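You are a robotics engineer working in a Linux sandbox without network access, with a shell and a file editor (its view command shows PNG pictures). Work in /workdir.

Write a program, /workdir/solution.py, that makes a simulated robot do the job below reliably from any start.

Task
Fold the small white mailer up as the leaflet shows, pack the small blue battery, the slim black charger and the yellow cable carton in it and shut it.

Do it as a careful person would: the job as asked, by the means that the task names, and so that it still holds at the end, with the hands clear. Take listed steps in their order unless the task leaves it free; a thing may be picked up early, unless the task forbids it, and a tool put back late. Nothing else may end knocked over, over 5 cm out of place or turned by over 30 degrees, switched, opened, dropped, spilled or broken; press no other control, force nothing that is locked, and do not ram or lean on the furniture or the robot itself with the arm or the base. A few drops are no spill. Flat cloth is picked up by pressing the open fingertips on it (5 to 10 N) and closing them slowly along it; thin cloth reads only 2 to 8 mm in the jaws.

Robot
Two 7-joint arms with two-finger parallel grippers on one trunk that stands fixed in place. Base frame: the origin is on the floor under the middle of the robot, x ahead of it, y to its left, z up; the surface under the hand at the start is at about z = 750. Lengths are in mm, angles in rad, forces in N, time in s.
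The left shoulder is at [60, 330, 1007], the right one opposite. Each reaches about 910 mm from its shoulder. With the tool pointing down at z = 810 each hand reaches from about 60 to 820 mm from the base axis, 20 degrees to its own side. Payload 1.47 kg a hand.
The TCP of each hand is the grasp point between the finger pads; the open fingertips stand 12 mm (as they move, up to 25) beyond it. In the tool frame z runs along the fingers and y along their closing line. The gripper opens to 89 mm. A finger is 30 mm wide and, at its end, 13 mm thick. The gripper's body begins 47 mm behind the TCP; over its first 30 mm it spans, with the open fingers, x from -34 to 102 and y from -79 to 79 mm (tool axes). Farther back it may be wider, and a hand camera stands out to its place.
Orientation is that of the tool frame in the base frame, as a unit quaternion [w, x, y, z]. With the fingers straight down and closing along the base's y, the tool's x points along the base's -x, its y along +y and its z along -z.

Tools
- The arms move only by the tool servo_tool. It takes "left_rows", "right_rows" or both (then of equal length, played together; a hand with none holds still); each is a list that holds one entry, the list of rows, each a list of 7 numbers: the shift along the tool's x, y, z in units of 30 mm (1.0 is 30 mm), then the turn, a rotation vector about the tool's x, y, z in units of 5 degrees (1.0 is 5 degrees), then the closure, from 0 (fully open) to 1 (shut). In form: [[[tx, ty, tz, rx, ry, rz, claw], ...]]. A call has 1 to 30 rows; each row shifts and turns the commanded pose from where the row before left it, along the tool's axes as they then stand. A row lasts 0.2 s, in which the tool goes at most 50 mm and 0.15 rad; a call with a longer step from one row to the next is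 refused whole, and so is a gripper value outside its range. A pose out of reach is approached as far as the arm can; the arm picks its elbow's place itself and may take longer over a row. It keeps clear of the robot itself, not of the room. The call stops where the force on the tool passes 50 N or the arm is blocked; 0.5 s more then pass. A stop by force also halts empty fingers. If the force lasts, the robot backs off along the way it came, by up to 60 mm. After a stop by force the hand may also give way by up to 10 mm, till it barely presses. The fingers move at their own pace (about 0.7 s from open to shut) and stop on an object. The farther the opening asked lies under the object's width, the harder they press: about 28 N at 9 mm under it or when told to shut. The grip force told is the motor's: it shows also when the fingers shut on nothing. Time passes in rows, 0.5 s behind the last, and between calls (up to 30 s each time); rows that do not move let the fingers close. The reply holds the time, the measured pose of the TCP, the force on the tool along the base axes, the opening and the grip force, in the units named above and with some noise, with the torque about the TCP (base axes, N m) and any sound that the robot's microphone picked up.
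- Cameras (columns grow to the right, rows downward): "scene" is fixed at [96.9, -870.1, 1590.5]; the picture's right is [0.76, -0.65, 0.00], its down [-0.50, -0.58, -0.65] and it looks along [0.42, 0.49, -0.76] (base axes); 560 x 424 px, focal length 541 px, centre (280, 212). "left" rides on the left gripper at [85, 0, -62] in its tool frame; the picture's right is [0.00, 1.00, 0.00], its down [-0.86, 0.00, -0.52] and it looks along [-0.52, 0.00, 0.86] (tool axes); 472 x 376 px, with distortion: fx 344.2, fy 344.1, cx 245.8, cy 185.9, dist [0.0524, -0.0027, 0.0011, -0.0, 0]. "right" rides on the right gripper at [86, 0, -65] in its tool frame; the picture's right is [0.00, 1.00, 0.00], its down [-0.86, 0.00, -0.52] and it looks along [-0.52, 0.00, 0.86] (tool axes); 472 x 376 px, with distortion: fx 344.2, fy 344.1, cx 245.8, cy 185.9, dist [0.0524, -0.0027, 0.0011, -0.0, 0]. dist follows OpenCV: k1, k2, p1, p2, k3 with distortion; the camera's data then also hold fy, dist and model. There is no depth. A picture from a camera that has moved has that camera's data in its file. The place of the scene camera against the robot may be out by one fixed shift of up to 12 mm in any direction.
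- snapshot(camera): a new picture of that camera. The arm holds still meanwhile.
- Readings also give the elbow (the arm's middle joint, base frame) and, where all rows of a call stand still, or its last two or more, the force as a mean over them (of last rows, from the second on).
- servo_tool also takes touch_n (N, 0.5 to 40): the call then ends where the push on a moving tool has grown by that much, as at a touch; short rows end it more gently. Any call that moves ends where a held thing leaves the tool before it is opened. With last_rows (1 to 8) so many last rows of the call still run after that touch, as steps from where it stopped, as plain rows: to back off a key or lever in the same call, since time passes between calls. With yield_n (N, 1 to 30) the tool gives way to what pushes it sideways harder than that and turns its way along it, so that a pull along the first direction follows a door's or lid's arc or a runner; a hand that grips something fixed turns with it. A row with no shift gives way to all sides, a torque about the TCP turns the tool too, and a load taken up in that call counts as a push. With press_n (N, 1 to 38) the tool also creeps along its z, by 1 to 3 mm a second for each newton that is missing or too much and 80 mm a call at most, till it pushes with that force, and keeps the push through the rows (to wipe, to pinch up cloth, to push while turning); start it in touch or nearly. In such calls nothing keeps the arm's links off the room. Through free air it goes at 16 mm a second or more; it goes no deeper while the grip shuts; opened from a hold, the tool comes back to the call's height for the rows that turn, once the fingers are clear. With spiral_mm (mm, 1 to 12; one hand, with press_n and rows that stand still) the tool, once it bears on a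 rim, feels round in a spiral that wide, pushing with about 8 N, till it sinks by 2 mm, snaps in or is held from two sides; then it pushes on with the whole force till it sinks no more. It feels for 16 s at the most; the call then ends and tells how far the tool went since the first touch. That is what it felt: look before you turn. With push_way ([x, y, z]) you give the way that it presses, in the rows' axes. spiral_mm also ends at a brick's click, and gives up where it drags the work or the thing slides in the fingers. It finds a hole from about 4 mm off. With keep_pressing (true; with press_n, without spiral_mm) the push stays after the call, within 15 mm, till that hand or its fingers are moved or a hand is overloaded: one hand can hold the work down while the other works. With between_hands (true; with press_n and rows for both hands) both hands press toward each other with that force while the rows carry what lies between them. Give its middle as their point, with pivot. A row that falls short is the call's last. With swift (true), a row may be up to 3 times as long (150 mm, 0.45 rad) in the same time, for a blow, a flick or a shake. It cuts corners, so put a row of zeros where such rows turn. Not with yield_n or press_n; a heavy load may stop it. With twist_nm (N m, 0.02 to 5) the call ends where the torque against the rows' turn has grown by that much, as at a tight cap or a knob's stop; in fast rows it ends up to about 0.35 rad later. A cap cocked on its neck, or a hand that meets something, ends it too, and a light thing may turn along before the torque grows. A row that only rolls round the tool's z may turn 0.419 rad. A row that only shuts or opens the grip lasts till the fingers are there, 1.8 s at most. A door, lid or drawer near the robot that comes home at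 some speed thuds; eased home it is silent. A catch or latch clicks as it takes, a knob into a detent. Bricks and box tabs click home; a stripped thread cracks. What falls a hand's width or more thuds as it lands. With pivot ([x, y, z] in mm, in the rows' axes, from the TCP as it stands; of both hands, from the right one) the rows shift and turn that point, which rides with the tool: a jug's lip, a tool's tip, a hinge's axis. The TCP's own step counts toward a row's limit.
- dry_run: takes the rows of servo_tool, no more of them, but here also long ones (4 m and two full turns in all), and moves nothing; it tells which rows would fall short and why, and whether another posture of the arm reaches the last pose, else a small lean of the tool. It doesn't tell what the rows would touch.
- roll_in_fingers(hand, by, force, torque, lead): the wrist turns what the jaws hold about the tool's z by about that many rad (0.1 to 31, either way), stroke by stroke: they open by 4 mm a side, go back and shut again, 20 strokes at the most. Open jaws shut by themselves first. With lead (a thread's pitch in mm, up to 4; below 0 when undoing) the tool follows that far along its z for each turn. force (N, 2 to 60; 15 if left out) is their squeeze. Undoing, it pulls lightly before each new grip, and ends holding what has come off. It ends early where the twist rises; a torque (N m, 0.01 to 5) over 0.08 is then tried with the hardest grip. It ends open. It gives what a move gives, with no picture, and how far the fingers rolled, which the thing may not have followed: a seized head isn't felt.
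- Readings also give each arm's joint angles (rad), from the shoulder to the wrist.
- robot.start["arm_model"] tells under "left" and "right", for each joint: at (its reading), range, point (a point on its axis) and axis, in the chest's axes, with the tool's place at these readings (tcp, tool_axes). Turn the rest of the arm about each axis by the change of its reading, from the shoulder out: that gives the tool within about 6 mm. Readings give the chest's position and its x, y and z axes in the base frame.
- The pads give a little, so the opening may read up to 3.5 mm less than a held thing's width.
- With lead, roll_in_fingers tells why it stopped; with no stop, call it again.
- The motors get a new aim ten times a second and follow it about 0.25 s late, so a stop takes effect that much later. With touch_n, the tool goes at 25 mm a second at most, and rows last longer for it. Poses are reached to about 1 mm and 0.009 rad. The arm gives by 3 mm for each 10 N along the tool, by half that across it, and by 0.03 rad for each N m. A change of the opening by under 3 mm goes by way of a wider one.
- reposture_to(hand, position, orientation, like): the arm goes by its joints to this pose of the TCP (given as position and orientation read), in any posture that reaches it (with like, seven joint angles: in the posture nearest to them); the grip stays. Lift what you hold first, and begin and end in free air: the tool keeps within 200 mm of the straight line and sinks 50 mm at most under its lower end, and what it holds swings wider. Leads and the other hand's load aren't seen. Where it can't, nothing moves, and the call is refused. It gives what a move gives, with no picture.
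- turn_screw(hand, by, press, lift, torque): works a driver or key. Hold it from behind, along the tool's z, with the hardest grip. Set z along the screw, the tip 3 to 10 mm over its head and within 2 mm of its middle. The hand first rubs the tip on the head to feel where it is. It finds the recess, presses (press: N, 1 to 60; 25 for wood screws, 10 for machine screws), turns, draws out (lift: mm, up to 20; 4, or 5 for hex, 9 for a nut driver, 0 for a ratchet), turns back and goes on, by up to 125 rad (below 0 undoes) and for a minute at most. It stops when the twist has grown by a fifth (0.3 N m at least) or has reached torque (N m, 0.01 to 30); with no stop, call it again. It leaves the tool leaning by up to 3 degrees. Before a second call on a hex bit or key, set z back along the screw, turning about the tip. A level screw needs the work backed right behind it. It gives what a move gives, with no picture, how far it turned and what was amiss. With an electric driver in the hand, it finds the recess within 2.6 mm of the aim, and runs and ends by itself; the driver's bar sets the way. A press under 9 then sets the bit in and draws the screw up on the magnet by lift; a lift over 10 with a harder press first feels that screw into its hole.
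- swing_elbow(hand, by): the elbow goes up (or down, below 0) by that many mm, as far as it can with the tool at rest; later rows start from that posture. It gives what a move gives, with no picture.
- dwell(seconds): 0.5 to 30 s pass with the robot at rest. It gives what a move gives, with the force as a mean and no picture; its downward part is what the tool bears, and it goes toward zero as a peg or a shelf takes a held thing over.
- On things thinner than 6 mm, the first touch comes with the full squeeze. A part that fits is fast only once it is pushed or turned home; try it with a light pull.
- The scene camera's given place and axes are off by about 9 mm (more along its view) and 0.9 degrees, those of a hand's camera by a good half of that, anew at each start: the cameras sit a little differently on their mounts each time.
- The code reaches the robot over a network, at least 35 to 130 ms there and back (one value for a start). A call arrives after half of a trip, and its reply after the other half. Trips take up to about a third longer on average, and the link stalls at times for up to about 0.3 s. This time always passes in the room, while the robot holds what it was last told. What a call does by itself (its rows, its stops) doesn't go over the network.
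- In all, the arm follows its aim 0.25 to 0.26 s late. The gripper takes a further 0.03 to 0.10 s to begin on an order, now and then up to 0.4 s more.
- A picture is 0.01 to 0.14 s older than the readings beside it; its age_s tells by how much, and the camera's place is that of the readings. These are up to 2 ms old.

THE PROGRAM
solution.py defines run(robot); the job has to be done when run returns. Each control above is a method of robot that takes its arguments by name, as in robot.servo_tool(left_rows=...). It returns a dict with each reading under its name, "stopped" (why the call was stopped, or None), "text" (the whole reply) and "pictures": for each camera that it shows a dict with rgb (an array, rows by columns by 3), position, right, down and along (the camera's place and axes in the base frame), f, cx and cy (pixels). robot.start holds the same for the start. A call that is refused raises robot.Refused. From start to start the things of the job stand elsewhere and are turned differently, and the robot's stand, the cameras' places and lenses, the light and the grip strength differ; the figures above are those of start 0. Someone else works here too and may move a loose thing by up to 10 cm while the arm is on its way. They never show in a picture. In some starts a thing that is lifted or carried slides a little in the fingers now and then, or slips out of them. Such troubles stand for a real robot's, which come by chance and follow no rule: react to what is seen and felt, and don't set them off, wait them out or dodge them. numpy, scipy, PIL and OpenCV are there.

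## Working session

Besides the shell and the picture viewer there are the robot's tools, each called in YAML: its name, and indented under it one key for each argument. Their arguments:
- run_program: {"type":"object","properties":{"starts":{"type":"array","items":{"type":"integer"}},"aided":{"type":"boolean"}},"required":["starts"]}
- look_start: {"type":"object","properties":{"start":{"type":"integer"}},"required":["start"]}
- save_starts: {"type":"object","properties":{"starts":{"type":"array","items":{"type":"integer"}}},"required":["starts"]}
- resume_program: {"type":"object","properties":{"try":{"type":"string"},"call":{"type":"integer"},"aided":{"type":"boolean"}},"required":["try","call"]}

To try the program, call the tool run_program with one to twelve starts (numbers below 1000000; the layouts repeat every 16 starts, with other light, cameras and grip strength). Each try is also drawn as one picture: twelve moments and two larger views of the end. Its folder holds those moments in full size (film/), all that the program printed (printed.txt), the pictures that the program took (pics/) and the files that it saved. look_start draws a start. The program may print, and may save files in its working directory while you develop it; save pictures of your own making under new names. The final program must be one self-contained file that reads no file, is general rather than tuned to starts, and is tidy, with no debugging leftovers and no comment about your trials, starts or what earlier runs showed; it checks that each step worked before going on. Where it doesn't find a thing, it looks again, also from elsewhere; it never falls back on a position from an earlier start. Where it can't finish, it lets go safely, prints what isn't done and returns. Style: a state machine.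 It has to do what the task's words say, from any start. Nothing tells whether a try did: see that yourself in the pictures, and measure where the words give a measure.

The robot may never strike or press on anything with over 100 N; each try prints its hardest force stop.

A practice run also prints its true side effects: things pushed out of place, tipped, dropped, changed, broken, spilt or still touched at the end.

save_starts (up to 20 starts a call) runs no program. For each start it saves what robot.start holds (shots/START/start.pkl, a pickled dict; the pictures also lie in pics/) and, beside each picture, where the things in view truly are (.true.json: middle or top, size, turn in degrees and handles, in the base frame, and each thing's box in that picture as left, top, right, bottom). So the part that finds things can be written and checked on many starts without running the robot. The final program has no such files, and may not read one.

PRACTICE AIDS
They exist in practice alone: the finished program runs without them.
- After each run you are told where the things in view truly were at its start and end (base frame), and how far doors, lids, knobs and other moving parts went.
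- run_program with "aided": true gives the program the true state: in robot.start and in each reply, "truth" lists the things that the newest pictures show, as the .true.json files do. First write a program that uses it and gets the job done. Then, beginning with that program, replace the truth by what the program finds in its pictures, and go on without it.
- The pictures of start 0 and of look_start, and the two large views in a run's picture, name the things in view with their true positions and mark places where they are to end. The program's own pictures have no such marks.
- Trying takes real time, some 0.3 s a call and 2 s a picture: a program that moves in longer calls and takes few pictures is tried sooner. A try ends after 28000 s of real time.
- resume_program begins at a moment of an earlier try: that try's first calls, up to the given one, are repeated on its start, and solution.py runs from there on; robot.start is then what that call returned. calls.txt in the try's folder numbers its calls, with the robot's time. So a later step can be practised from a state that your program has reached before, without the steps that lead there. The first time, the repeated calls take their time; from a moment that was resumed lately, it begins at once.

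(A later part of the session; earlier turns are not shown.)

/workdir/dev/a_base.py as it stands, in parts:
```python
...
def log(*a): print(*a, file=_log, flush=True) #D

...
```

run_program:
  starts: [8,0,7,14,1,9]
  aided: true

```text
start 8: the program ran to its end; ended at 662 s after 323 calls; force stops 0; side effects: none; picture: runs/065_start8/film.png
truly, at the start (base frame, mm): small white mailer middle [484.0, 35.0, 751.0], turned -89.0 degrees; small blue battery middle [651.0, 280.0, 759.0], turned -34.0 degrees; small white mailer inside top [488.0, 35.0, 753.0], turned -89.0 degrees; slim black charger middle [575.0, -246.0, 758.0], turned 107.0 degrees; yellow cable carton middle [587.0, -321.0, 758.0], turned -111.0 degrees; small white mailer left front ear middle [401.0, 141.0, 751.0], turned to -0.0 degrees (shut 90.0, open 0.0); small white mailer left outer wall middle [482.0, 155.0, 751.0], turned to -0.0 degrees (shut 90.0, open 0.0); small white mailer left wall top middle [482.0, 190.0, 751.0], turned to -0.0 degrees (shut 90.0, open 0.0); small white mailer left inner wall middle [481.0, 224.0, 751.0], turned to 0.0 degrees (shut 90.0, open 0.0); small white mailer front wall middle [401.0, 34.0, 751.0], turned to 0.0 degrees (shut 90.0, open 0.0); small white mailer left back ear middle [564.0, 143.0, 751.0], turned to 0.0 degrees (shut 90.0, open 0.0); small white mailer right inner wall middle [486.0, -154.0, 751.0], turned to 0.0 degrees (shut 90.0, open 0.0); small white mailer right wall top middle [485.0, -120.0, 751.0], turned to -0.0 degrees (shut 90.0, open 0.0); small white mailer back wall middle [567.0, 36.0, 751.0], turned to -0.0 degrees (shut 90.0, open 0.0); small white mailer right front ear middle [403.0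, -74.0, 751.0], turned to -0.0 degrees (shut 90.0, open 0.0); small white mailer right outer wall middle [485.0, -85.0, 751.0], turned to -0.0 degrees (shut 90.0, open 0.0)
truly, at the end (base frame, mm): small white mailer middle [420.0, -6.0, 751.0], turned -87.0 degrees; small blue battery middle [423.0, 10.0, 762.0], turned -87.0 degrees; slim black charger middle [421.0, 55.0, 761.0], turned -87.0 degrees; yellow cable carton middle [420.0, -51.0, 761.0], turned -84.0 degrees; small white mailer tuck flap middle [379.0, -8.0, 893.0], turned to -46.8 degrees (shut 90.0, open 0.0); small white mailer lid middle [428.0, -6.0, 840.0], turned to 57.8 degrees (shut 90.0, open 0.0); small white mailer left lid wing middle [412.0, 71.0, 820.0], turned to 88.8 degrees (shut 90.0, open 0.0); small white mailer left wall top middle [416.0, 79.0, 815.0], turned to 85.3 degrees (shut 90.0, open 0.0); small white mailer front wall middle [365.0, -9.0, 783.0], turned to 83.9 degrees (shut 90.0, open 0.0); small white mailer left front ear middle [384.0, 77.0, 784.0], turned to 89.4 degrees (shut 90.0, open 0.0); small white mailer right lid wing middle [419.0, -84.0, 820.0], turned to 88.4 degrees (shut 90.0, open 0.0); small white mailer left inner wall middle [416.0, 75.0, 784.0], turned to 94.1 degrees (shut 90.0, open 0.0); small white mailer left outer wall middle [416.0, 82.0, 783.0], turned to 89.6 degrees (shut 90.0, open 0.0); small white mailer right wall top middle [424.0, -91.0, 814.0], turned to 91.6 degrees (shut 90.0, open 0.0); small white mailer right front ear middle [392.0, -93.0, 784.0], turned to 89.4 degrees (shut 90.0, open 0.0); small white mailer back wall middle [471.0, -4.0, 783.0], turned to 91.2 degrees (shut 90.0, open 0.0)
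truly, parts that move: small white mailer left front ear turns from 90 (shut) to 0 (open) degrees: -0 at the start, -36.7 to 172 on the way, 89.4 at the end; small white mailer left outer wall turns from 90 (shut) to 0 (open) degrees: -0 at the start, -0 to 90.4 on the way, 89.6 at the end; small white mailer left wall top turns from 90 (shut) to 0 (open) degrees: -0 at the start, -0 to 97.4 on the way, 85.3 at the end; small white mailer left inner wall turns from 90 (shut) to 0 (open) degrees: 0 at the start, 0 to 108.1 on the way, 94.1 at the end; small white mailer front wall turns from 90 (shut) to 0 (open) degrees: 0 at the start, 0 to 149.8 on the way, 83.9 at the end; small white mailer left back ear turns from 90 (shut) to 0 (open) degrees: 0 at the start, -42 to 172 on the way, 89.5 at the end; small white mailer right inner wall turns from 90 (shut) to 0 (open) degrees: 0 at the start, -0.1 to 108.8 on the way, 87.7 at the end; small white mailer right wall top turns from 90 (shut) to 0 (open) degrees: -0 at the start, -1.1 to 97 on the way, 91.6 at the end
Trouble in "shut the lid": the lid does not go down
Trouble in "shut the lid": the fingers met the top of the front wall
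Trouble in "shut the lid": the fingers met the top of the front wall
Not done: shut the lid

start 0: the program ran to its end; ended at 673 s after 342 calls; force stops 0; side effects: none; picture: runs/065_start0/film.png
truly, at the start (base frame, mm): small white mailer middle [433.0, -15.0, 751.0], turned -122.0 degrees; small blue battery middle [664.0, 162.0, 759.0], turned 31.0 degrees; small white mailer inside top [436.0, -17.0, 753.0], turned -122.0 degrees; slim black charger middle [604.0, -228.0, 758.0], turned -109.0 degrees; yellow cable carton middle [686.0, -320.0, 758.0], turned 59.0 degrees; small white mailer left front ear middle [420.0, 120.0, 751.0], turned to -0.0 degrees (shut 90.0, open 0.0); small white mailer left outer wall middle [496.0, 87.0, 751.0], turned to -0.0 degrees (shut 90.0, open 0.0); small white mailer left wall top middle [515.0, 117.0, 751.0], turned to -0.0 degrees (shut 90.0, open 0.0); small white mailer left inner wall middle [533.0, 146.0, 751.0], turned to -0.0 degrees (shut 90.0, open 0.0); small white mailer front wall middle [362.0, 29.0, 751.0], turned to 0.0 degrees (shut 90.0, open 0.0); small white mailer left back ear middle [559.0, 33.0, 751.0], turned to 0.0 degrees (shut 90.0, open 0.0); small white mailer back wall middle [503.0, -59.0, 751.0], turned to -0.0 degrees (shut 90.0, open 0.0); small white mailer left lid wing middle [625.0, -17.0, 751.0], turned to 0.0 degrees (shut 90.0, open 0.0); small white mailer right front ear middle [306.0, -63.0, 751.0], turned to -0.0 degrees (shut 90.0, open 0.0); small white mailer right outer wall middle [369.0, -116.0, 751.0], turned to -0.0 degrees (shut 90.0, open 0.0); small white mailer lid middle [572.0, -102.0, 751.0], turned to -0.0 degrees (shut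 90.0, open 0.0)
truly, at the end (base frame, mm): small white mailer middle [347.0, -69.0, 751.0], turned -77.0 degrees; small blue battery middle [350.0, -53.0, 762.0], turned 103.0 degrees; small white mailer inside top [351.0, -68.0, 753.0], turned -77.0 degrees; slim black charger middle [337.0, -8.0, 761.0], turned -77.0 degrees; yellow cable carton middle [360.0, -101.0, 761.0], turned 102.0 degrees; small white mailer tuck flap middle [320.0, -75.0, 901.0], turned to -47.2 degrees (shut 90.0, open 0.0); small white mailer lid middle [362.0, -65.0, 844.0], turned to 57.1 degrees (shut 90.0, open 0.0); small white mailer left lid wing middle [331.0, 7.0, 825.0], turned to 88.4 degrees (shut 90.0, open 0.0); small white mailer left wall top middle [327.0, 14.0, 815.0], turned to 84.0 degrees (shut 90.0, open 0.0); small white mailer front wall middle [294.0, -81.0, 783.0], turned to 84.5 degrees (shut 90.0, open 0.0); small white mailer left front ear middle [296.0, 7.0, 784.0], turned to 89.4 degrees (shut 90.0, open 0.0); small white mailer left inner wall middle [328.0, 11.0, 785.0], turned to 95.3 degrees (shut 90.0, open 0.0); small white mailer left outer wall middle [327.0, 18.0, 783.0], turned to 89.5 degrees (shut 90.0, open 0.0); small white mailer right lid wing middle [367.0, -144.0, 825.0], turned to 88.2 degrees (shut 90.0, open 0.0); small white mailer right wall top middle [367.0, -151.0, 814.0], turned to 91.1 degrees (shut 90.0, open 0.0); small white mailer back wall middle [399.0, -56.0, 783.0], turned to 86.5 degrees (shut 90.0, open 0.0)
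truly, parts that move: small white mailer left front ear turns from 90 (shut) to 0 (open) degrees: -0 at the start, -0.2 to 172 on the way, 89.4 at the end; small white mailer left outer wall turns from 90 (shut) to 0 (open) degrees: -0 at the start, -0 to 90.5 on the way, 89.5 at the end; small white mailer left wall top turns from 90 (shut) to 0 (open) degrees: -0 at the start, -0 to 90.3 on the way, 84 at the end; small white mailer left inner wall turns from 90 (shut) to 0 (open) degrees: -0 at the start, -0 to 109.7 on the way, 95.3 at the end; small white mailer front wall turns from 90 (shut) to 0 (open) degrees: 0 at the start, 0 to 131.4 on the way, 84.5 at the end; small white mailer left back ear turns from 90 (shut) to 0 (open) degrees: 0 at the start, -36.5 to 172 on the way, 89.4 at the end; small white mailer back wall turns from 90 (shut) to 0 (open) degrees: -0 at the start, -0 to 151.8 on the way, 86.5 at the end; small white mailer left lid wing turns from 90 (shut) to 0 (open) degrees: 0 at the start, 0 to 172 on the way, 88.4 at the end
Trouble in "shut the lid": the lid does not go down
Trouble in "shut the lid": the fingers met the top of the front wall
Trouble in "shut the lid": the fingers met the top of the front wall
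Not done: shut the lid

start 7: the program ran to its end; ended at 655 s after 317 calls; force stops 0; side effects: none; picture: runs/065_start7/film.png
truly, at the start (base frame, mm): small white mailer middle [342.0, 128.0, 751.0], turned -119.0 degrees; small blue battery middle [525.0, 342.0, 759.0], turned 60.0 degrees; small white mailer inside top [346.0, 126.0, 753.0], turned -119.0 degrees; slim black charger middle [621.0, -92.0, 758.0], turned 51.0 degrees; yellow cable carton middle [520.0, -169.0, 758.0], turned -167.0 degrees; small white mailer left inner wall middle [434.0, 294.0, 751.0], turned to -0.0 degrees (shut 90.0, open 0.0); small white mailer left wall top middle [417.0, 264.0, 751.0], turned to -0.0 degrees (shut 90.0, open 0.0); small white mailer left back ear middle [466.0, 183.0, 751.0], turned to 0.0 degrees (shut 90.0, open 0.0); small white mailer left outer wall middle [400.0, 233.0, 751.0], turned to -0.0 degrees (shut 90.0, open 0.0); small white mailer left lid wing middle [534.0, 136.0, 751.0], turned to 0.0 degrees (shut 90.0, open 0.0); small white mailer right lid wing middle [437.0, -39.0, 751.0], turned to 0.0 degrees (shut 90.0, open 0.0); small white mailer left front ear middle [323.0, 262.0, 751.0], turned to -0.0 degrees (shut 90.0, open 0.0); small white mailer right back ear middle [361.0, -5.0, 751.0], turned to 0.0 degrees (shut 90.0, open 0.0); small white mailer back wall middle [415.0, 88.0, 751.0], turned to -0.0 degrees (shut 90.0, open 0.0); small white mailer tuck flap middle [554.0, 11.0, 751.0], turned to -0.0 degrees (shut 90.0, open 0.0); small white mailer lid middle [486.0, 49.0, 751.0], turned to -0.0 degrees (shut 90.0, open 0.0)
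truly, at the end (base frame, mm): small white mailer right wall top middle [342.0, -8.0, 814.0], turned to 93.1 degrees (shut 90.0, open 0.0); small white mailer lid middle [345.0, 77.0, 812.0], turned to 92.4 degrees (shut 90.0, open 0.0); small white mailer left wall top middle [345.0, 162.0, 814.0], turned to 93.3 degrees (shut 90.0, open 0.0); small white mailer right outer wall middle [342.0, -11.0, 783.0], turned to 89.6 degrees (shut 90.0, open 0.0); small white mailer right lid wing middle [345.0, 0.0, 789.0], turned to 89.3 degrees (shut 90.0, open 0.0); small white mailer right inner wall middle [342.0, -4.0, 783.0], turned to 86.3 degrees (shut 90.0, open 0.0); small white mailer right front ear middle [310.0, -8.0, 784.0], turned to 89.5 degrees (shut 90.0, open 0.0); small white mailer back wall middle [395.0, 76.0, 783.0], turned to 90.2 degrees (shut 90.0, open 0.0); small white mailer left inner wall middle [345.0, 158.0, 783.0], turned to 86.1 degrees (shut 90.0, open 0.0); small white mailer tuck flap middle [295.0, 78.0, 782.0], turned to 86.9 degrees (shut 90.0, open 0.0); small white mailer left outer wall middle [345.0, 166.0, 783.0], turned to 89.6 degrees (shut 90.0, open 0.0); small white mailer front wall middle [289.0, 78.0, 783.0], turned to 84.5 degrees (shut 90.0, open 0.0); small white mailer left front ear middle [313.0, 163.0, 784.0], turned to 89.4 degrees (shut 90.0, open 0.0); mailer leaflet middle [541.0, -461.0, 883.0], turned -89.0 degrees
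truly, parts that move: small white mailer left inner wall turns from 90 (shut) to 0 (open) degrees: -0 at the start, -0 to 108.3 on the way, 86.1 at the end; small white mailer left wall top turns from 90 (shut) to 0 (open) degrees: -0 at the start, -0 to 97.9 on the way, 93.3 at the end; small white mailer left back ear turns from 90 (shut) to 0 (open) degrees: 0 at the start, -49.8 to 172 on the way, 89.4 at the end; small white mailer left outer wall turns from 90 (shut) to 0 (open) degrees: -0 at the start, -0 to 90.7 on the way, 89.6 at the end; small white mailer left lid wing turns from 90 (shut) to 0 (open) degrees: 0 at the start, 0 to 172 on the way, 89 at the end; small white mailer right lid wing turns from 90 (shut) to 0 (open) degrees: 0 at the start, 0 to 172 on the way, 89.3 at the end; small white mailer left front ear turns from 90 (shut) to 0 (open) degrees: -0 at the start, -0.4 to 172 on the way, 89.4 at the end; small white mailer right back ear turns from 90 (shut) to 0 (open) degrees: 0 at the start, -49.8 to 172 on the way, 89.4 at the end
The mailer is folded, packed and shut.

start 14: the program ran to its end; ended at 473 s after 248 calls; force stops 0; side effects: none; picture: runs/065_start14/film.png
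truly, at the start (base frame, mm): small white mailer middle [480.0, -29.0, 751.0], turned -63.0 degrees; small blue battery middle [563.0, 220.0, 759.0], turned 41.0 degrees; small white mailer inside top [484.0, -27.0, 753.0], turned -63.0 degrees; slim black charger middle [561.0, -391.0, 758.0], turned 63.0 degrees; yellow cable carton middle [655.0, -299.0, 758.0], turned 7.0 degrees; small white mailer left outer wall middle [426.0, 78.0, 751.0], turned to -0.0 degrees (shut 90.0, open 0.0); small white mailer left front ear middle [359.0, 30.0, 751.0], turned to -0.0 degrees (shut 90.0, open 0.0); small white mailer left wall top middle [411.0, 109.0, 751.0], turned to -0.0 degrees (shut 90.0, open 0.0); small white mailer left inner wall middle [396.0, 140.0, 751.0], turned to -0.0 degrees (shut 90.0, open 0.0); small white mailer left back ear middle [505.0, 104.0, 751.0], turned to 0.0 degrees (shut 90.0, open 0.0); small white mailer front wall middle [406.0, -66.0, 751.0], turned to 0.0 degrees (shut 90.0, open 0.0); small white mailer back wall middle [555.0, 8.0, 751.0], turned to -0.0 degrees (shut 90.0, open 0.0); small white mailer right front ear middle [456.0, -162.0, 751.0], turned to -0.0 degrees (shut 90.0, open 0.0); small white mailer left lid wing middle [582.0, 134.0, 751.0], turned to 0.0 degrees (shut 90.0, open 0.0); small white mailer right wall top middle [550.0, -168.0, 751.0], turned to -0.0 degrees (shut 90.0, open 0.0); small white mailer right inner wall middle [565.0, -198.0, 751.0], turned to -0.0 degrees (shut 90.0, open 0.0)
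truly, at the end (base frame, mm): small white mailer middle [343.0, -44.0, 751.0], turned -89.0 degrees; small blue battery middle [563.0, 220.0, 759.0], turned 41.0 degrees; small white mailer inside top [347.0, -44.0, 753.0], turned -89.0 degrees; slim black charger middle [561.0, -391.0, 758.0], turned 63.0 degrees; yellow cable carton middle [655.0, -299.0, 758.0], turned 7.0 degrees; small white mailer tuck flap middle [408.0, -43.0, 942.0], turned to 1.0 degrees (shut 90.0, open 0.0); small white mailer right lid wing middle [406.0, -143.0, 864.0], turned to 0.2 degrees (shut 90.0, open 0.0); small white mailer left wall top middle [341.0, 41.0, 815.0], turned to 83.4 degrees (shut 90.0, open 0.0); small white mailer left lid wing middle [400.0, 57.0, 864.0], turned to 1.2 degrees (shut 90.0, open 0.0); small white mailer lid middle [403.0, -43.0, 864.0], turned to 0.6 degrees (shut 90.0, open 0.0); small white mailer right inner wall middle [345.0, -140.0, 813.0], turned to 68.9 degrees (shut 90.0, open 0.0); small white mailer left front ear middle [310.0, 40.0, 783.0], turned to 89.4 degrees (shut 90.0, open 0.0); small white mailer front wall middle [289.0, -46.0, 783.0], turned to 85.8 degrees (shut 90.0, open 0.0); small white mailer left inner wall middle [341.0, 37.0, 785.0], turned to 95.9 degrees (shut 90.0, open 0.0); small white mailer left outer wall middle [341.0, 44.0, 783.0], turned to 89.5 degrees (shut 90.0, open 0.0); small white mailer right wall top middle [346.0, -171.0, 804.0], turned to 48.9 degrees (shut 90.0, open 0.0)
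truly, parts that move: small white mailer left outer wall turns from 90 (shut) to 0 (open) degrees: -0 at the start, -0 to 90.5 on the way, 89.5 at the end; small white mailer left front ear turns from 90 (shut) to 0 (open) degrees: -0 at the start, -0 to 172 on the way, 89.4 at the end; small white mailer left wall top turns from 90 (shut) to 0 (open) degrees: -0 at the start, -0 to 95.3 on the way, 83.4 at the end; small white mailer left inner wall turns from 90 (shut) to 0 (open) degrees: -0 at the start, -0 to 108.5 on the way, 95.9 at the end; small white mailer left back ear turns from 90 (shut) to 0 (open) degrees: 0 at the start, -39.7 to 172 on the way, 89.4 at the end; small white mailer front wall turns from 90 (shut) to 0 (open) degrees: 0 at the start, 0 to 128.8 on the way, 85.8 at the end; small white mailer back wall turns from 90 (shut) to 0 (open) degrees: -0 at the start, -0 to 152.5 on the way, 85 at the end; small white mailer right front ear turns from 90 (shut) to 0 (open) degrees: -0 at the start, -0.5 to 172 on the way, 90.7 at the end
Trouble in "fold the right side": the tab did not click
Trouble in "fold the right side": the tab did not click
Trouble in "fold the right side": the tab did not click
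Not done: fold the right side, pack the charger, pack the cable carton, pack the battery, fold the left wing, fold the right wing, fold the flap, shut the lid

start 1: the program ran to its end; ended at 448 s after 214 calls; force stops 0; side effects: none; picture: runs/065_start1/film.png
truly, at the start (base frame, mm): small white mailer middle [592.0, -20.0, 751.0], turned 159.0 degrees; small blue battery middle [719.0, 205.0, 759.0], turned -171.0 degrees; small white mailer inside top [591.0, -24.0, 753.0], turned 159.0 degrees; slim black charger middle [636.0, -304.0, 758.0], turned 56.0 degrees; yellow cable carton middle [799.0, -206.0, 758.0], turned -159.0 degrees; small white mailer right inner wall middle [416.0, 47.0, 751.0], turned to -0.0 degrees (shut 90.0, open 0.0); small white mailer right lid wing middle [440.0, -138.0, 751.0], turned to 0.0 degrees (shut 90.0, open 0.0); small white mailer tuck flap middle [507.0, -247.0, 751.0], turned to -0.0 degrees (shut 90.0, open 0.0); small white mailer right wall top middle [448.0, 35.0, 751.0], turned to -0.0 degrees (shut 90.0, open 0.0); small white mailer lid middle [534.0, -174.0, 751.0], turned to -0.0 degrees (shut 90.0, open 0.0); small white mailer right outer wall middle [480.0, 22.0, 751.0], turned to -0.0 degrees (shut 90.0, open 0.0); small white mailer right front ear middle [521.0, 94.0, 751.0], turned to -0.0 degrees (shut 90.0, open 0.0); small white mailer right back ear middle [463.0, -58.0, 751.0], turned to 0.0 degrees (shut 90.0, open 0.0); small white mailer back wall middle [563.0, -98.0, 751.0], turned to -0.0 degrees (shut 90.0, open 0.0); small white mailer left lid wing middle [628.0, -209.0, 751.0], turned to 0.0 degrees (shut 90.0, open 0.0); small white mailer front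 wall middle [622.0, 57.0, 751.0], turned to 0.0 degrees (shut 90.0, open 0.0)
truly, at the end (base frame, mm): small white mailer middle [454.0, -68.0, 751.0], turned -90.0 degrees; small blue battery middle [719.0, 205.0, 759.0], turned -171.0 degrees; small white mailer inside top [458.0, -68.0, 753.0], turned -90.0 degrees; slim black charger middle [636.0, -304.0, 758.0], turned 56.0 degrees; yellow cable carton middle [799.0, -206.0, 758.0], turned -159.0 degrees; small white mailer left lid wing middle [512.0, 31.0, 864.0], turned to 1.4 degrees (shut 90.0, open 0.0); small white mailer left inner wall middle [454.0, 49.0, 836.0], turned to 29.0 degrees (shut 90.0, open 0.0); small white mailer tuck flap middle [515.0, -69.0, 942.0], turned to 1.0 degrees (shut 90.0, open 0.0); small white mailer left wall top middle [454.0, 60.0, 804.0], turned to 31.3 degrees (shut 90.0, open 0.0); small white mailer lid middle [512.0, -69.0, 864.0], turned to 1.1 degrees (shut 90.0, open 0.0); small white mailer left front ear middle [419.0, 16.0, 786.0], turned to 92.6 degrees (shut 90.0, open 0.0); small white mailer right lid wing middle [511.0, -169.0, 864.0], turned to 0.2 degrees (shut 90.0, open 0.0); small white mailer left outer wall middle [454.0, 40.0, 776.0], turned to 51.1 degrees (shut 90.0, open 0.0); small white mailer left back ear middle [485.0, 17.0, 783.0], turned to 89.6 degrees (shut 90.0, open 0.0); small white mailer front wall middle [396.0, -68.0, 782.0], turned to 78.2 degrees (shut 90.0, open 0.0); small white mailer right front ear middle [418.0, -152.0, 786.0], turned to 93.3 degrees (shut 90.0, open 0.0)
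truly, parts that move: small white mailer right inner wall turns from 90 (shut) to 0 (open) degrees: -0 at the start, -0.1 to 1.1 on the way, 0.6 at the end; small white mailer right lid wing turns from 90 (shut) to 0 (open) degrees: 0 at the start, 0 to 0.3 on the way, 0.2 at the end; small white mailer tuck flap turns from 90 (shut) to 0 (open) degrees: -0 at the start, -0 to 3.1 on the way, 1 at the end; small white mailer right wall top turns from 90 (shut) to 0 (open) degrees: -0 at the start, -1 to 1.2 on the way, 0.9 at the end; small white mailer lid turns from 90 (shut) to 0 (open) degrees: -0 at the start, -2.5 to 9.3 on the way, 1.1 at the end; small white mailer right outer wall turns from 90 (shut) to 0 (open) degrees: -0 at the start, -0 to 9.9 on the way, 1.3 at the end; small white mailer right front ear turns from 90 (shut) to 0 (open) degrees: -0 at the start, -20.4 to 172 on the way, 93.3 at the end; small white mailer right back ear turns from 90 (shut) to 0 (open) degrees: 0 at the start, -51.9 to 172 on the way, 89.7 at the end
Trouble in "fold the left side": the tab did not click
Trouble in "fold the left side": the side wall was not in the fingers
Trouble in "fold the left side": the side wall was not in the fingers
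Not done: fold the left side, fold the right side, pack the charger, pack the cable carton, pack the battery, fold the left wing, fold the right wing, fold the flap, shut the lid

start 9: the program ran to its end; ended at 791 s after 360 calls; force stops 0; side effects: none; picture: runs/065_start9/film.png
truly, at the start (base frame, mm): small white mailer middle [613.0, 115.0, 751.0], turned 3.0 degrees; small blue battery middle [635.0, 436.0, 759.0], turned 129.0 degrees; small white mailer inside top [613.0, 119.0, 753.0], turned 3.0 degrees; slim black charger middle [742.0, -61.0, 758.0], turned -30.0 degrees; yellow cable carton middle [733.0, -169.0, 758.0], turned 28.0 degrees; mailer leaflet middle [689.0, -444.0, 883.0], turned -88.0 degrees; small white mailer left lid wing middle [504.0, 273.0, 751.0], turned to 0.0 degrees (shut 90.0, open 0.0); small white mailer left back ear middle [501.0, 190.0, 751.0], turned to 0.0 degrees (shut 90.0, open 0.0); small white mailer left inner wall middle [425.0, 104.0, 751.0], turned to -0.0 degrees (shut 90.0, open 0.0); small white mailer left wall top middle [459.0, 106.0, 751.0], turned to -0.0 degrees (shut 90.0, open 0.0); small white mailer left outer wall middle [494.0, 108.0, 751.0], turned to -0.0 degrees (shut 90.0, open 0.0); small white mailer lid middle [603.0, 280.0, 751.0], turned to -0.0 degrees (shut 90.0, open 0.0); small white mailer back wall middle [608.0, 198.0, 751.0], turned to -0.0 degrees (shut 90.0, open 0.0); small white mailer tuck flap middle [599.0, 357.0, 751.0], turned to -0.0 degrees (shut 90.0, open 0.0); small white mailer left front ear middle [511.0, 28.0, 751.0], turned to -0.0 degrees (shut 90.0, open 0.0)
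truly, at the end (base frame, mm): small white mailer middle [417.0, 59.0, 751.0], turned -90.0 degrees; small blue battery middle [421.0, 57.0, 762.0], turned 90.0 degrees; small white mailer inside top [421.0, 59.0, 753.0], turned -90.0 degrees; slim black charger middle [416.0, 114.0, 761.0], turned -90.0 degrees; small white mailer tuck flap middle [446.0, 59.0, 940.0], turned to -7.5 degrees (shut 90.0, open 0.0); small white mailer lid middle [458.0, 59.0, 863.0], turned to 10.0 degrees (shut 90.0, open 0.0); small white mailer right lid wing middle [436.0, -19.0, 859.0], turned to 88.9 degrees (shut 90.0, open 0.0); small white mailer left lid wing middle [436.0, 144.0, 859.0], turned to 69.8 degrees (shut 90.0, open 0.0); small white mailer right wall top middle [418.0, -27.0, 814.0], turned to 94.6 degrees (shut 90.0, open 0.0); small white mailer right outer wall middle [418.0, -30.0, 783.0], turned to 89.6 degrees (shut 90.0, open 0.0); small white mailer right inner wall middle [418.0, -23.0, 783.0], turned to 84.7 degrees (shut 90.0, open 0.0); small white mailer right front ear middle [386.0, -27.0, 783.0], turned to 89.5 degrees (shut 90.0, open 0.0); small white mailer left wall top middle [417.0, 144.0, 814.0], turned to 94.6 degrees (shut 90.0, open 0.0); small white mailer back wall middle [468.0, 59.0, 783.0], turned to 91.2 degrees (shut 90.0, open 0.0); small white mailer left inner wall middle [417.0, 140.0, 783.0], turned to 84.8 degrees (shut 90.0, open 0.0); small white mailer left back ear middle [445.0, 144.0, 781.0], turned to 89.5 degrees (shut 90.0, open 0.0)
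truly, parts that move: small white mailer left lid wing turns from 90 (shut) to 0 (open) degrees: 0 at the start, 0 to 172 on the way, 69.8 at the end; small white mailer left back ear turns from 90 (shut) to 0 (open) degrees: 0 at the start, -41.6 to 172 on the way, 89.5 at the end; small white mailer left inner wall turns from 90 (shut) to 0 (open) degrees: -0 at the start, -0 to 108.9 on the way, 84.8 at the end; small white mailer left wall top turns from 90 (shut) to 0 (open) degrees: -0 at the start, -0 to 97.2 on the way, 94.6 at the end; small white mailer left outer wall turns from 90 (shut) to 0 (open) degrees: -0 at the start, -0 to 90.6 on the way, 89.6 at the end; small white mailer lid turns from 90 (shut) to 0 (open) degrees: -0 at the start, -13.8 to 26.5 on the way, 10 at the end; small white mailer back wall turns from 90 (shut) to 0 (open) degrees: -0 at the start, -0 to 153 on the way, 91.2 at the end; small white mailer tuck flap turns from 90 (shut) to 0 (open) degrees: -0 at the start, -33.2 to 109.5 on the way, -7.5 at the end
Trouble in "shut the lid": row 1 steps farther than a row can; nothing moved
Trouble in "shut the lid": the lid does not go down
Trouble in "shut the lid": the lid does not go down
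Not done: shut the lid
```

```bash
cd /workdir; cat > dev/part.sh <<'E'
#!/bin/bash
# part.sh run_start "from step" "to step" [cols]
awk -v a="== $2" -v b="== $3" 'index($0,a)==1{p=1} p&&index($0,b)==1&&b!=a{exit} p' /workdir/runs/$1/log.txt | sed -E 's/ (l|r)(fe|be|ow)=(8[7-9]|9[0-2])\b//g; s/ t=[0-9]+//; s/ t0$//; s/([ (])-0([ )])/\10\2/g' | cut -c1-${4:-190}
E
chmod +x dev/part.sh; for s in 7 8 9; do echo "### $s"; dev/part.sh 065_start$s "fold the flap" zzz | head -34 | sed -E 's/ (l|r)(iw|wt)=(8[3-9]|9[0-6])\b//g'; done
```

```text
### 7
== fold the flap cpu 61
[291] held l(-40 -54 30)F(0 2 13)w3.2 r(100 -4 191)F(0 -0 -1) bw=84 fw=84 llw=89 rlw=89 M(0 1 2) y0
   [292] look share 0.00 moved (0.0 0.0 0.0) at [344.0, 80.0, 270.0] {'front': 85, 'back': 84, 'lid': -7, 'tipped': 0} err (-0.3 -0.6 0.0)
   CHEAT
[296] leaning l(-40 -54 30)F(1 2 11)w3.2 r(84 0 81)F(-2 1 21) fw=84 rlw=89 M(0 0 1) y0
[297] released l(-40 -61 100)F(1 0 0)w41.9 fw=84 llw=89 rlw=89 M(0 0 1) y0
[300] pinched l(-47 56 197)F(-1 1 1)w2.7 r(84 0 81)F(0 1 21) bw=85 fw=84 llw=89 l=6 rlw=89 M(0 0 2) y0
[301] flap l(-46 21 164)F(-3 -2 1)w3.2 r(84 0 80)F(0 1 21) fw=84 llw=89 l=7 rlw=89 tf=89 M(1 1 2) y0
[302] let go l(-110 31 187)F(0 1 -1)w23.9 r(84 0 81)F(0 2 21) bw=85 fw=84 llw=89 rlw=89 M(1 1 1) y0
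== shut the lid cpu 62
[303] above l(8 55 188)F(-1 0 0)w56.3 r(84 0 81)F(0 1 21) bw=85 fw=84 llw=89 l=2 rlw=89 tf=45 M(1 1 1) y0
[304] under l(5 4 123)F(1 3 0)w44.6 r(84 0 81)F(-1 1 21) bw=91 llw=89 l=22 rlw=89 tf=114 M(1 1 1) y0
[305] steered l(5 -22 82)F(0 1 2)w44.6 r(84 0 81)F(-1 0 22) fw=84 llw=89 l=60 rlw=89 tf=114 M(1 1 1) y0
[306] on top l(6 -7 84)F(0 -1 4) r(84 0 81)F(-1 0 20) bw=91 fw=84 llw=89 l=72 rlw=89 tf=100 M(1 1 1) y0
[307] lid 78 l(6 -16 80)F(0 1 2) r(84 0 81)F(-1 2 21) bw=91 fw=84 llw=89 l=77 rlw=89 tf=98 M(1 0 1) y0
[308] lid 84 l(5 -18 73)F(0 0 1) r(84 0 81)F(-2 0 21) bw=91 fw=84 l=83 rlw=89 tf=95 M(1 0 1) y0
[309] lid 88 l(6 -19 68)F(0 2 3) r(84 0 81)F(-2 1 21) bw=91 fw=84 l=87 rlw=89 tf=92 M(1 0 1) y0
[310] lid 92 l(6 -18 63)F(0 1 2) r(84 0 81)F(-2 1 20) bw=91 fw=84 l=91 rlw=89 tf=88 M(1 0 1) y0
[311] lid 95 l(6 -18 62)F(-1 0 9) r(84 0 81)F(0 1 20) bw=91 fw=84 l=92 rlw=89 tf=88 M(1 0 1) y0
[312] lid 98 l(6 -17 62)F(-7 -3 20) r(84 0 81)F(-2 1 20) bw=90 fw=84 l=92 rlw=89 tf=87 M(1 0 1) y0
[314] free l(5 -18 124)F(0 0 -0) r(148 -3 142)F(1 0 0) bw=90 fw=84 llw=89 l=92 rlw=89 tf=87 M(3 -1 1) y-1
   [317] look share 0.68 moved (4.2 1.6 -0.6) at [346.0, 76.0, 269.0] {'front': 86, 'back': 92, 'lid': 90, 'tipped': 0} err (1.0 2.8 0.4)
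[317] end l(-12 6 250)F(-1 0 0) r(215 1 180)F(0 1 0) bw=90 llw=89 l=92 rlw=89 M(-1 -3 1) y-0
### 8
== fold the flap cpu 57
[287] held l(-40 -54 30)F(-1 -2 17)w3.3 r(98 -5 190)F(0 0 0) bw=83 fw=84 llw=89 rlw=88 M(0 1 1) y1
   [288] look share 0.00 moved (0.0 0.0 0.0) at [400.0, 13.0, -90.0] {'front': 85, 'back': 83, 'lid': -6, 'tipped': 0} err (0.1 -0.9 -1.0)
   CHEAT
[292] leaning l(-39 -54 29)F(-1 -1 16)w3.3 r(82 -1 80)F(1 -1 22) fw=84 rlw=88 M(0 1 1) y1
[293] released l(-39 -61 102)F(0 0 -1)w42.3 fw=84 llw=89 rlw=88 M(0 1 1) y1
[296] pinched l(-46 56 196)F(-2 0 3)w3.0 r(81 -1 80)F(0 -0 23) bw=84 fw=84 llw=89 l=7 rlw=88 M(0 1 1) y1
[297] flap l(-45 21 163)F(0 -2 4)w3.0 r(81 -1 80)F(0 1 22) fw=84 llw=88 l=9 rlw=88 tf=89 M(0 1 1) y0
[298] let go l(-109 31 185)F(0 0 0)w23.8 r(81 -1 80)F(1 0 23) bw=85 fw=84 llw=88 rlw=88 M(0 1 1) y0
== shut the lid cpu 58
[299] above l(7 51 186)F(1 0 0)w56.0 r(81 -1 80)F(0 -1 23) bw=85 fw=84 llw=88 rlw=88 tf=43 M(0 1 1) y0
[300] under l(6 14 141)F(-4 3 21)w60.5 r(81 -1 80)F(1 0 23) bw=91 fw=84 llw=88 l=5 rlw=89 tf=82 M(0 1 1) y0
[301] steered l(7 -19 97)F(-7 -4 19)w62.4 r(81 -1 80)F(2 0 24) fw=84 llw=88 l=46 rlw=90 tf=86 M(0 1 1) y0
   ODD 302 ['stopped in row 12 (left hand): the held thing left the tool; the commanded pose is now the measured one'] 
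[303] on top l(6 -12 83)F(2 -4 3)w3.3 r(84 3 81)F(-1 9 17) bw=87 fw=84 l=96 rlw=89 tf=-116 M(1 23 1) y-1
[304] lid 78 l(6 -17 81)F(3 1 3)w3.3 r(84 2 80)F(-2 7 19) bw=87 fw=84 l=98 rlw=89 tf=-109 M(1 21 1) y-1
[305] lid 84 l(6 -19 80)F(-4 -6 20)w3.3 r(84 2 80)F(-2 6 17) bw=87 fw=84 l=99 rlw=89 tf=-105 M(1 21 1) y-1
[307] free l(4 -18 141)F(1 0 2)w2.8 r(146 -6 141)F(0 1 0) fw=84 llw=89 l=59 rlw=88 tf=-68 M(-2 15 2) y0
TROUBLE the lid does not go down
[307] trouble l(4 -18 141)F(1 0 2)w2.8 r(146 -6 141)F(0 1 0) fw=84 llw=89 l=59 rlw=88 tf=-68 M(-2 15 2) y0
== shut the lid cpu 58
   [312] look share 0.00 moved (0.0 0.0 0.0) at [400.0, 13.0, -90.0] {'front': 86, 'back': 83, 'lid': -6, 'tipped': 0} err (2.1 -14.7 0.0)
   CHEAT
TROUBLE the fingers met the top of the front wall
[314] trouble l(-39 -61 55)F(-1 0 2)w42.0 r(193 -46 181)F(0 0 0) bw=91 fw=84 llw=89 l=95 tf=-63 M(1 0 1) y0
== shut the lid cpu 59
   [319] look share 0.50 moved (-8.4 8.2 9.7) at [423.0, 23.0, -80.0] {'front': 86, 'back': 91, 'lid': 58, 'tipped': 0} err (-33.2 3.1 4.7)
   CHEAT
TROUBLE the fingers met the top of the front wall
[321] trouble l(-35 -59 77)F(-1 -1 4)w42.3 r(159 -49 182)F(0 0 -1) bw=91 fw=84 llw=89 l=79 rlw=89 tf=-47 M(-4 -3 1) y-2
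### 9
== fold the flap cpu 59
[291] held l(-42 -54 30)F(0 0 13)w3.2 r(100 -5 190)F(1 0 -0) bw=83 fw=84 llw=89 rlw=89 M(0 1 1) y1
   [292] look share 0.56 moved (3.6 4.7 1.7) at [458.0, 85.0, -90.0] {'front': 85, 'back': 79, 'lid': -6, 'tipped': 0} err (3.7 3.8 1.0)
   CHEAT
[296] leaning l(-42 -54 29)F(2 -1 11)w3.2 r(82 0 80)F(0 -1 20) fw=84 rlw=89 M(1 0 1) y1
[297] released l(-40 -63 99)F(0 0 0)w41.5 fw=84 llw=89 rlw=89 M(1 0 1) y1
[300] pinched l(-46 56 197)F(-1 1 0)w2.8 r(82 0 80)F(0 0 21) bw=84 fw=84 llw=89 l=7 rlw=89 M(1 0 2) y1
[301] flap l(-46 22 163)F(-2 -1 1)w3.1 r(82 0 80)F(-1 0 21) fw=84 llw=89 l=8 rlw=89 tf=89 M(1 1 1) y-0
[302] let go l(-110 31 186)F(0 0 0)w24.1 r(82 0 80)F(0 0 22) bw=85 fw=84 llw=89 rlw=89 M(1 1 1) y-0
== shut the lid cpu 61
[303] above l(5 56 187)F(0 0 -1)w56.1 r(82 0 80)F(-1 0 21) bw=85 fw=84 llw=89 l=2 rlw=89 tf=47 M(1 1 1) y-0
   ODD 304 ['stopped in row 11 (left hand): the held thing left the tool; the commanded pose is now the measured one'] 
TROUBLE row 1 steps farther than a row can; nothing moved
[304] trouble l(5 13 136)F(-1 -1 3)w45.9 r(81 -2 81)F(-1 -1 0) bw=91 fw=84 llw=89 l=11 rlw=90 tf=106 M(1 -2 1) y-0
== shut the lid cpu 62
   [309] look share 0.00 moved (0.0 0.0 0.0) at [453.0, 89.0, -92.0] {'front': 86, 'back': 83, 'lid': -5, 'tipped': 0} err (-1.1 2.1 -0.7)
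   CHEAT
[312] pinched l(-40 -53 30)F(0 -1 1)w2.9 bw=91 fw=85 llw=89 l=3 rlw=89 M(20 1 2) y0
[315] held l(-40 -54 29)F(0 0 15)w3.2 r(99 -4 190)F(0 1 0) bw=91 fw=84 llw=89 l=3 rlw=89 tf=55 M(20 0 2) y0
   [316] look share 0.42 moved (23.9 0.3 0.1) at [451.0, 64.0, -91.0] {'front': 85, 'back': 91, 'lid': 4, 'tipped': 0} err (3.7 0.5 0.1)
   CHEAT
[320] leaning l(-60 -54 29)F(1 0 13)w3.2 r(84 0 81)F(-2 3 21) fw=84 rlw=89 M(0 0 1) y0
[321] released l(-40 -61 101)F(1 0 -1)w41.6 fw=85 llw=89 rlw=89 tf=55 M(5 0 1) y1
[322] above l(5 56 186)F(-1 0 0)w55.9 r(88 1 81)F(4 1 23) bw=89 fw=85 llw=70 rlw=89 tf=43 M(5 0 1) y1
[323] under l(6 3 125)F(1 3 2)w45.2 r(88 1 81)F(4 2 22) bw=89 llw=69 l=25 rlw=89 tf=110 M(5 0 1) y1
   ODD 324 ['stopped in row 10 (left hand): the held thing left the tool; the commanded pose is now the measured one'] 
   ODD 325 ['stopped in row 1 (left hand): the held thing left the tool; the commanded pose is now the measured one'] 
[325] steered l(3 -9 104)F(-1 2 4)w61.7 r(84 -3 81)F(0 0 1) bw=91 fw=85 llw=65 l=24 rlw=89 tf=78 M(2 -18 2) y10
[326] on top l(5 3 107)F(-10 -1 33)w76.4 r(83 -3 81)F(0 0 2) bw=84 llw=70 l=8 rlw=89 tf=86 M(4 -24 3) y7 t1
[327] lid 78 l(7 -6 102)F(-5 3 27)w76.1 r(83 -4 81)F(1 -1 2) bw=86 llw=70 l=14 rlw=90 tf=86 M(4 -24 1) y7
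[329] free l(7 -18 149)F(0 2 2)w44.7 r(143 -4 150)F(0 0 1) bw=91 llw=70 l=-14 rlw=89 tf=53 M(2 -68 2) y2
TROUBLE the lid does not go down
[329] trouble l(7 -18 149)F(0 2 2)w44.7 r(143 -4 150)F(0 0 1) bw=91 llw=70 l=-14 rlw=89 tf=53 M(2 -68 2) y2
== shut the lid cpu 64
```

View /workdir/runs/065_start7/film.png

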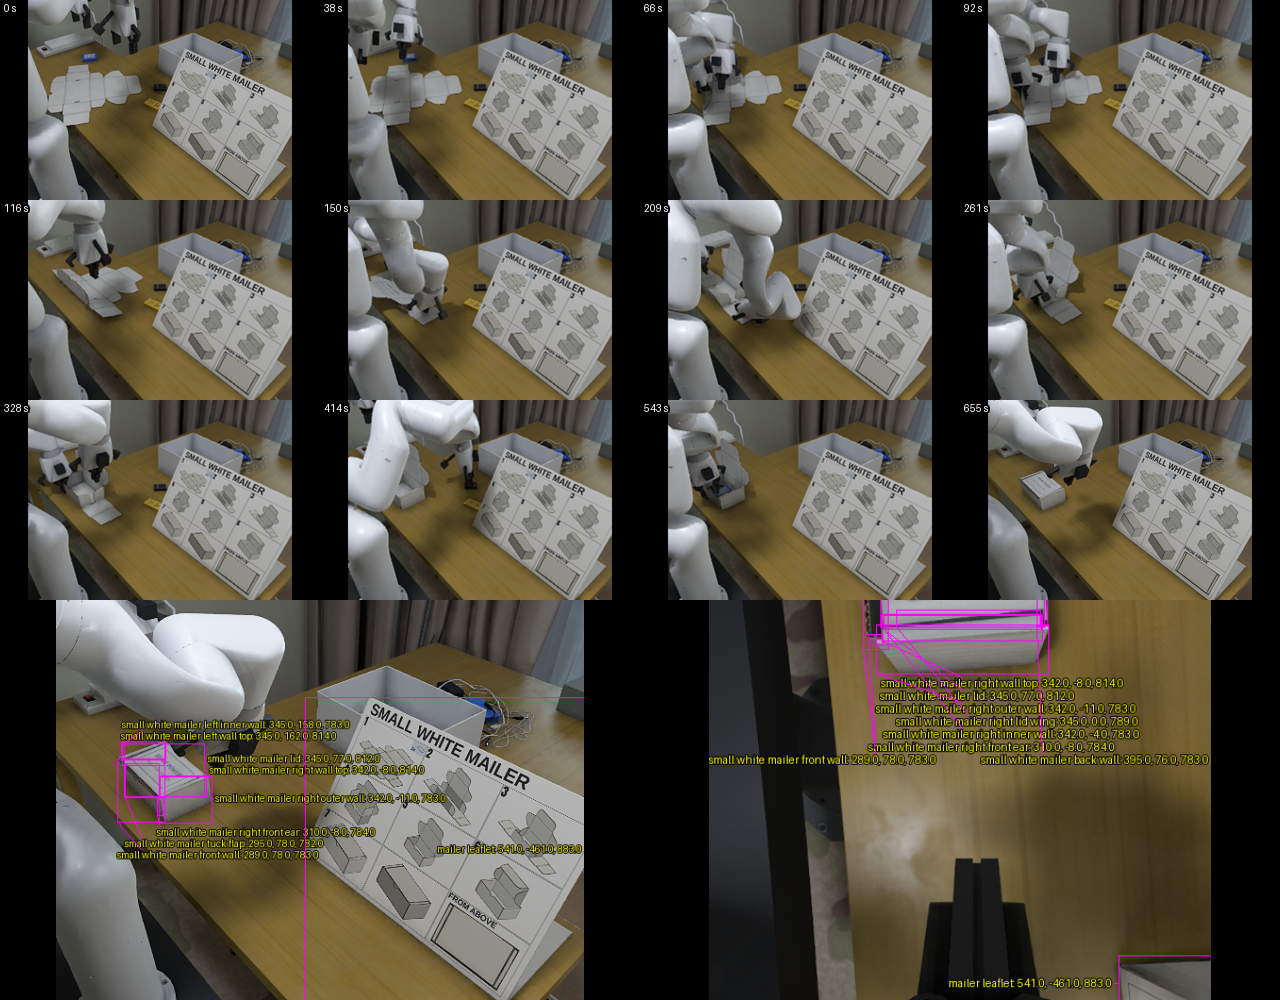

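```bash
cd /workdir && echo "## 14"; dev/part.sh 065_start14 "fold the right side" zzz | grep -v -E "stands" | head -24 | sed -E 's/ l(iw|wt)=(8[3-9]|9[0-6])\b//g'; echo "## 1";  dev/part.sh 065_start1 "fold the left ears" zzz | grep -v -E "stands" | head -36
```

```text
## 14
== fold the right side cpu 22
[153] released r(49 -61 100)F(0 1 -1)w41.6 fw=86 rfe=93 M(1 -1 1) y0
   [160] look share 0.68 moved (3.2 -1.9 -0.0) at [348.0, -43.0, 272.0] {'front': 86, 'back': 86, 'lid': 0, 'tipped': 0} err (1.8 -0.8 -0.3)
[163] pinched l(-49 -52 9)F(0 0 0)w3.0 bw=85 fw=86 rfe=93 M(-1 1 2) y0
[166] held l(-49 -52 8)F(-1 -2 15)w3.0 r(100 -4 191)F(1 0 0) bw=85 fw=86 rfe=93 M(0 -1 2) y0
   [167] look share 0.79 moved (0.0 1.3 -0.0) at [350.0, -42.0, 272.0] {'front': 86, 'back': 86, 'lid': 0, 'tipped': 0} err (0.5 1.8 -0.3)
   [168] look share 0.78 moved (0.4 0.9 0.0) at [349.0, -43.0, 272.0] {'front': 86, 'back': 86, 'lid': 0, 'tipped': 0} err (0.8 0.4 -0.3)
[169] aloft l(-52 -54 15)F(0 0 0)w3.0 r(253 -19 16)F(0 0 0) bw=85 fw=86 rfe=93 M(-3 -1 17) y0 t10
[171] lifted l(-48 -52 8)F(0 -1 2)w3.0 r(195 -20 43)F(0 0 -1) bw=85 fw=86 rfe=93 riw=6 row=24 rwt=7 M(0 -1 2) y0
[173] raised l(-50 -52 8)F(1 -1 10)w3.0 r(90 -20 95)F(0 -1 0) fw=85 rfe=93 riw=5 rwt=6 M(-1 -1 2) y0
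[174] turned l(-50 -53 8)F(-1 2 11)w3.0 r(98 -12 99)F(1 0 0) fw=85 rfe=93 riw=4 rwt=4 M(-1 -1 2) y0
[175] opened l(-51 -53 7)F(0 -1 13)w3.0 r(77 -20 74)F(0 0 1)w48.4 fw=85 rfe=93 riw=10 rwt=51 M(-2 -1 1) y0
[176] over l(-51 -53 7)F(-2 0 14)w3.0 r(67 -11 43)F(0 1 2)w48.4 fw=85 rfe=94 riw=21 rwt=95 M(-2 -1 1) y0
[177] low l(-51 -53 7)F(-2 0 14)w3.0 r(71 -11 9)F(0 -1 2)w40.9 fw=85 riw=57 rwt=96 M(-2 -1 1) y0
[178] squeezed l(-49 -53 7)F(2 0 10)w3.2 r(85 -12 10)F(-4 0 -3)w9.3 fw=85 riw=109 rwt=71 M(0 -2 2) y0
[181] press l(-50 -53 7)F(1 0 10)w2.9 r(85 -9 67)F(1 -1 6) fw=85 riw=109 rwt=70 M(-1 -2 1) y0
[182] press l(-50 -53 7)F(1 0 10)w2.9 r(84 -9 67)F(2 -7 13) fw=85 riw=109 rwt=70 M(-1 -2 1) y0
TROUBLE the tab did not click
[183] trouble l(-50 -53 7)F(1 0 11)w2.9 r(86 -10 132)F(0 0 0) bw=85 fw=85 rwt=70 M(-1 -2 2) y0
[184] released l(-50 -61 99)F(1 0 0)w41.7 fw=86 riw=109 rwt=70 M(-2 0 1) y0
== fold the right side cpu 27
   [191] look share 0.52 moved (-1.1 -1.0 -0.5) at [346.0, -43.0, 271.0] {'front': 86, 'back': 86, 'lid': 1, 'tipped': 0} err (0.9 -0.6 -0.8)
   CHEAT
[194] pinched l(-51 -51 8)F(0 -0 3)w3.0 bw=85 fw=86 riw=109 M(1 0 2) y0
## 1
== fold the left ears cpu 19
[110] released l(-40 -62 100)F(0 -1 0)w42.0 bw=73 fw=79 lfe=-6 rfe=94 M(-2 -1 1) y0
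   [115] look share 0.80 moved (-2.5 -0.8 -0.1) at [443.0, -35.0, -89.0] {'front': 79, 'back': 72, 'lid': 2, 'tipped': 0} err (-0.6 -0.3 -0.1)
[118] pinched r(49 -52 8)F(0 0 0)w2.8 bw=74 fw=86 lfe=-6 rfe=94 M(0 -1 2) y0
[121] held l(-99 -5 191)F(0 -1 0) r(49 -52 8)F(0 -0 12)w3.3 bw=74 fw=85 lfe=-6 rfe=94 M(-1 -1 2) y0
   [122] look share 0.76 moved (3.3 2.8 0.5) at [446.0, -40.0, -89.0] {'front': 84, 'back': 75, 'lid': 5, 'tipped': 0} err (4.6 3.4 0.4)
   CHEAT
[124] round l(-64 -37 26)F(-1 2 0) r(50 -53 7)F(0 0 12)w3.3 bw=74 fw=85 lbe=-20 lfe=172 rfe=94 M(0 -2 2) y1
[125] rest l(-147 -21 27)F(-1 0 0) r(50 -53 7)F(0 -1 12)w3.3 bw=74 fw=85 lbe=-20 rfe=94 M(0 -2 2) y0
[125] ear bw=74 fw=85 lbe=-20 rfe=94 M(0 -2 2) y0
[127] round l(-52 47 25)F(-2 -3 1) r(52 -52 7)F(1 1 11)w3.3 bw=60 fw=85 lbe=172 rfe=94 M(4 2 1) y-2
[128] rest l(-144 17 26)F(0 0 -1) r(52 -52 7)F(2 0 12)w3.3 bw=67 fw=86 rfe=94 M(3 0 2) y-1
[128] ear bw=67 fw=86 rfe=94 M(3 0 2) y-1
[130] round l(-61 -38 26)F(-3 3 0) r(50 -53 7)F(2 -1 12)w3.3 bw=67 fw=85 lfe=172 rfe=94 M(0 -2 2) y1
[131] rest l(-144 -21 26)F(0 1 0) r(50 -53 6)F(2 0 9)w2.9 bw=67 fw=86 lfe=93 rfe=94 M(1 -1 2) y0
== fold the left side cpu 23
[134] held l(-98 -3 190)F(0 0 0) r(50 -52 6)F(-2 3 9)w3.1 bw=67 fw=85 lfe=93 rfe=94 M(1 0 2) y0
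   [135] look share 0.82 moved (2.1 0.8 0.2) at [442.0, -38.0, -89.0] {'front': 86, 'back': 68, 'lid': 1, 'tipped': 0} err (1.1 1.0 0.1)
   [136] look share 0.80 moved (-0.1 0.8 0.3) at [442.0, -38.0, -89.0] {'front': 86, 'back': 68, 'lid': 1, 'tipped': 0} err (1.1 1.0 0.1)
[138] stood l(-170 90 107)F(0 0 1) r(49 -53 6)F(0 1 10)w3.1 bw=89 fw=85 lfe=93 rfe=94 M(-1 -1 2) y0
[139] aloft l(-253 -17 17)F(0 1 0) r(50 -53 13)F(0 0 1)w2.6 bw=88 fw=86 lfe=93 rfe=94 row=9 M(1 -1 17) y0 t10
[141] lifted l(-195 -20 42)F(0 1 0) r(49 -53 6)F(1 -1 3)w2.6 bw=88 fw=86 lfe=93 liw=6 low=24 lwt=7 rfe=94 M(-1 -1 2) y0
[143] raised l(-91 -19 95)F(-1 1 1) r(48 -52 6)F(-1 2 12)w2.6 fw=86 lfe=93 liw=6 lwt=7 rfe=94 M(-1 0 2) y0
[144] turned l(-97 -12 99)F(-1 0 0) r(48 -52 6)F(-1 1 12)w3.3 fw=86 lfe=93 liw=5 lwt=6 rfe=94 M(-1 0 2) y0 t1
[145] opened l(-78 -18 74)F(0 0 2)w48.2 r(49 -52 6)F(1 1 13)w3.0 fw=86 lfe=93 liw=11 lwt=53 rfe=94 M(-1 0 2) y0
[146] over l(-67 -13 42)F(-1 0 2)w48.2 r(49 -52 6)F(-1 1 12)w3.0 bw=88 fw=86 lfe=93 liw=18 lwt=97 rfe=94 M(-1 0 1) y0
[147] low l(-70 -13 8)F(-2 -1 -1)w41.7 r(49 -52 5)F(0 0 12)w3.0 bw=88 fw=86 liw=52 lwt=97 rfe=94 M(0 -0 2) y0
[148] squeezed l(-86 -12 10)F(-2 -2 -7)w9.6 r(49 -52 6)F(2 0 13)w3.1 bw=87 fw=89 liw=120 lwt=60 rfe=94 M(0 1 7) y0 t4
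[151] press l(-84 -8 67)F(0 0 1) r(49 -52 5)F(0 1 12)w3.3 fw=86 liw=65 low=52 lwt=54 rfe=94 M(-1 0 1) y0
[152] press l(-83 -8 66)F(0 0 8) r(49 -52 5)F(-1 0 11)w3.3 fw=86 liw=65 low=53 lwt=53 rfe=94 M(-1 0 1) y0
[153] press l(-83 -8 66)F(-2 -5 16) r(49 -52 5)F(-1 2 10)w3.3 fw=86 liw=69 low=53 lwt=50 rfe=94 M(-1 0 1) y0
TROUBLE the tab did not click
[154] trouble l(-84 -9 127)F(1 0 1) r(49 -52 5)F(-1 1 11)w3.3 bw=87 fw=86 liw=66 lwt=50 rfe=94 M(-1 0 2) y0
[155] released r(51 -62 98)F(0 0 -0)w41.9 fw=79 liw=66 low=52 lwt=50 rfe=94 M(0 -1 1) y0
== fold the left side cpu 24
   [160] look share 0.76 moved (0.4 -1.4 0.1) at [439.0, -39.0, -89.0] {'front': 79, 'back': 87, 'lid': 0, 'tipped': 0} err (-0.1 -0.0 0.0)
```

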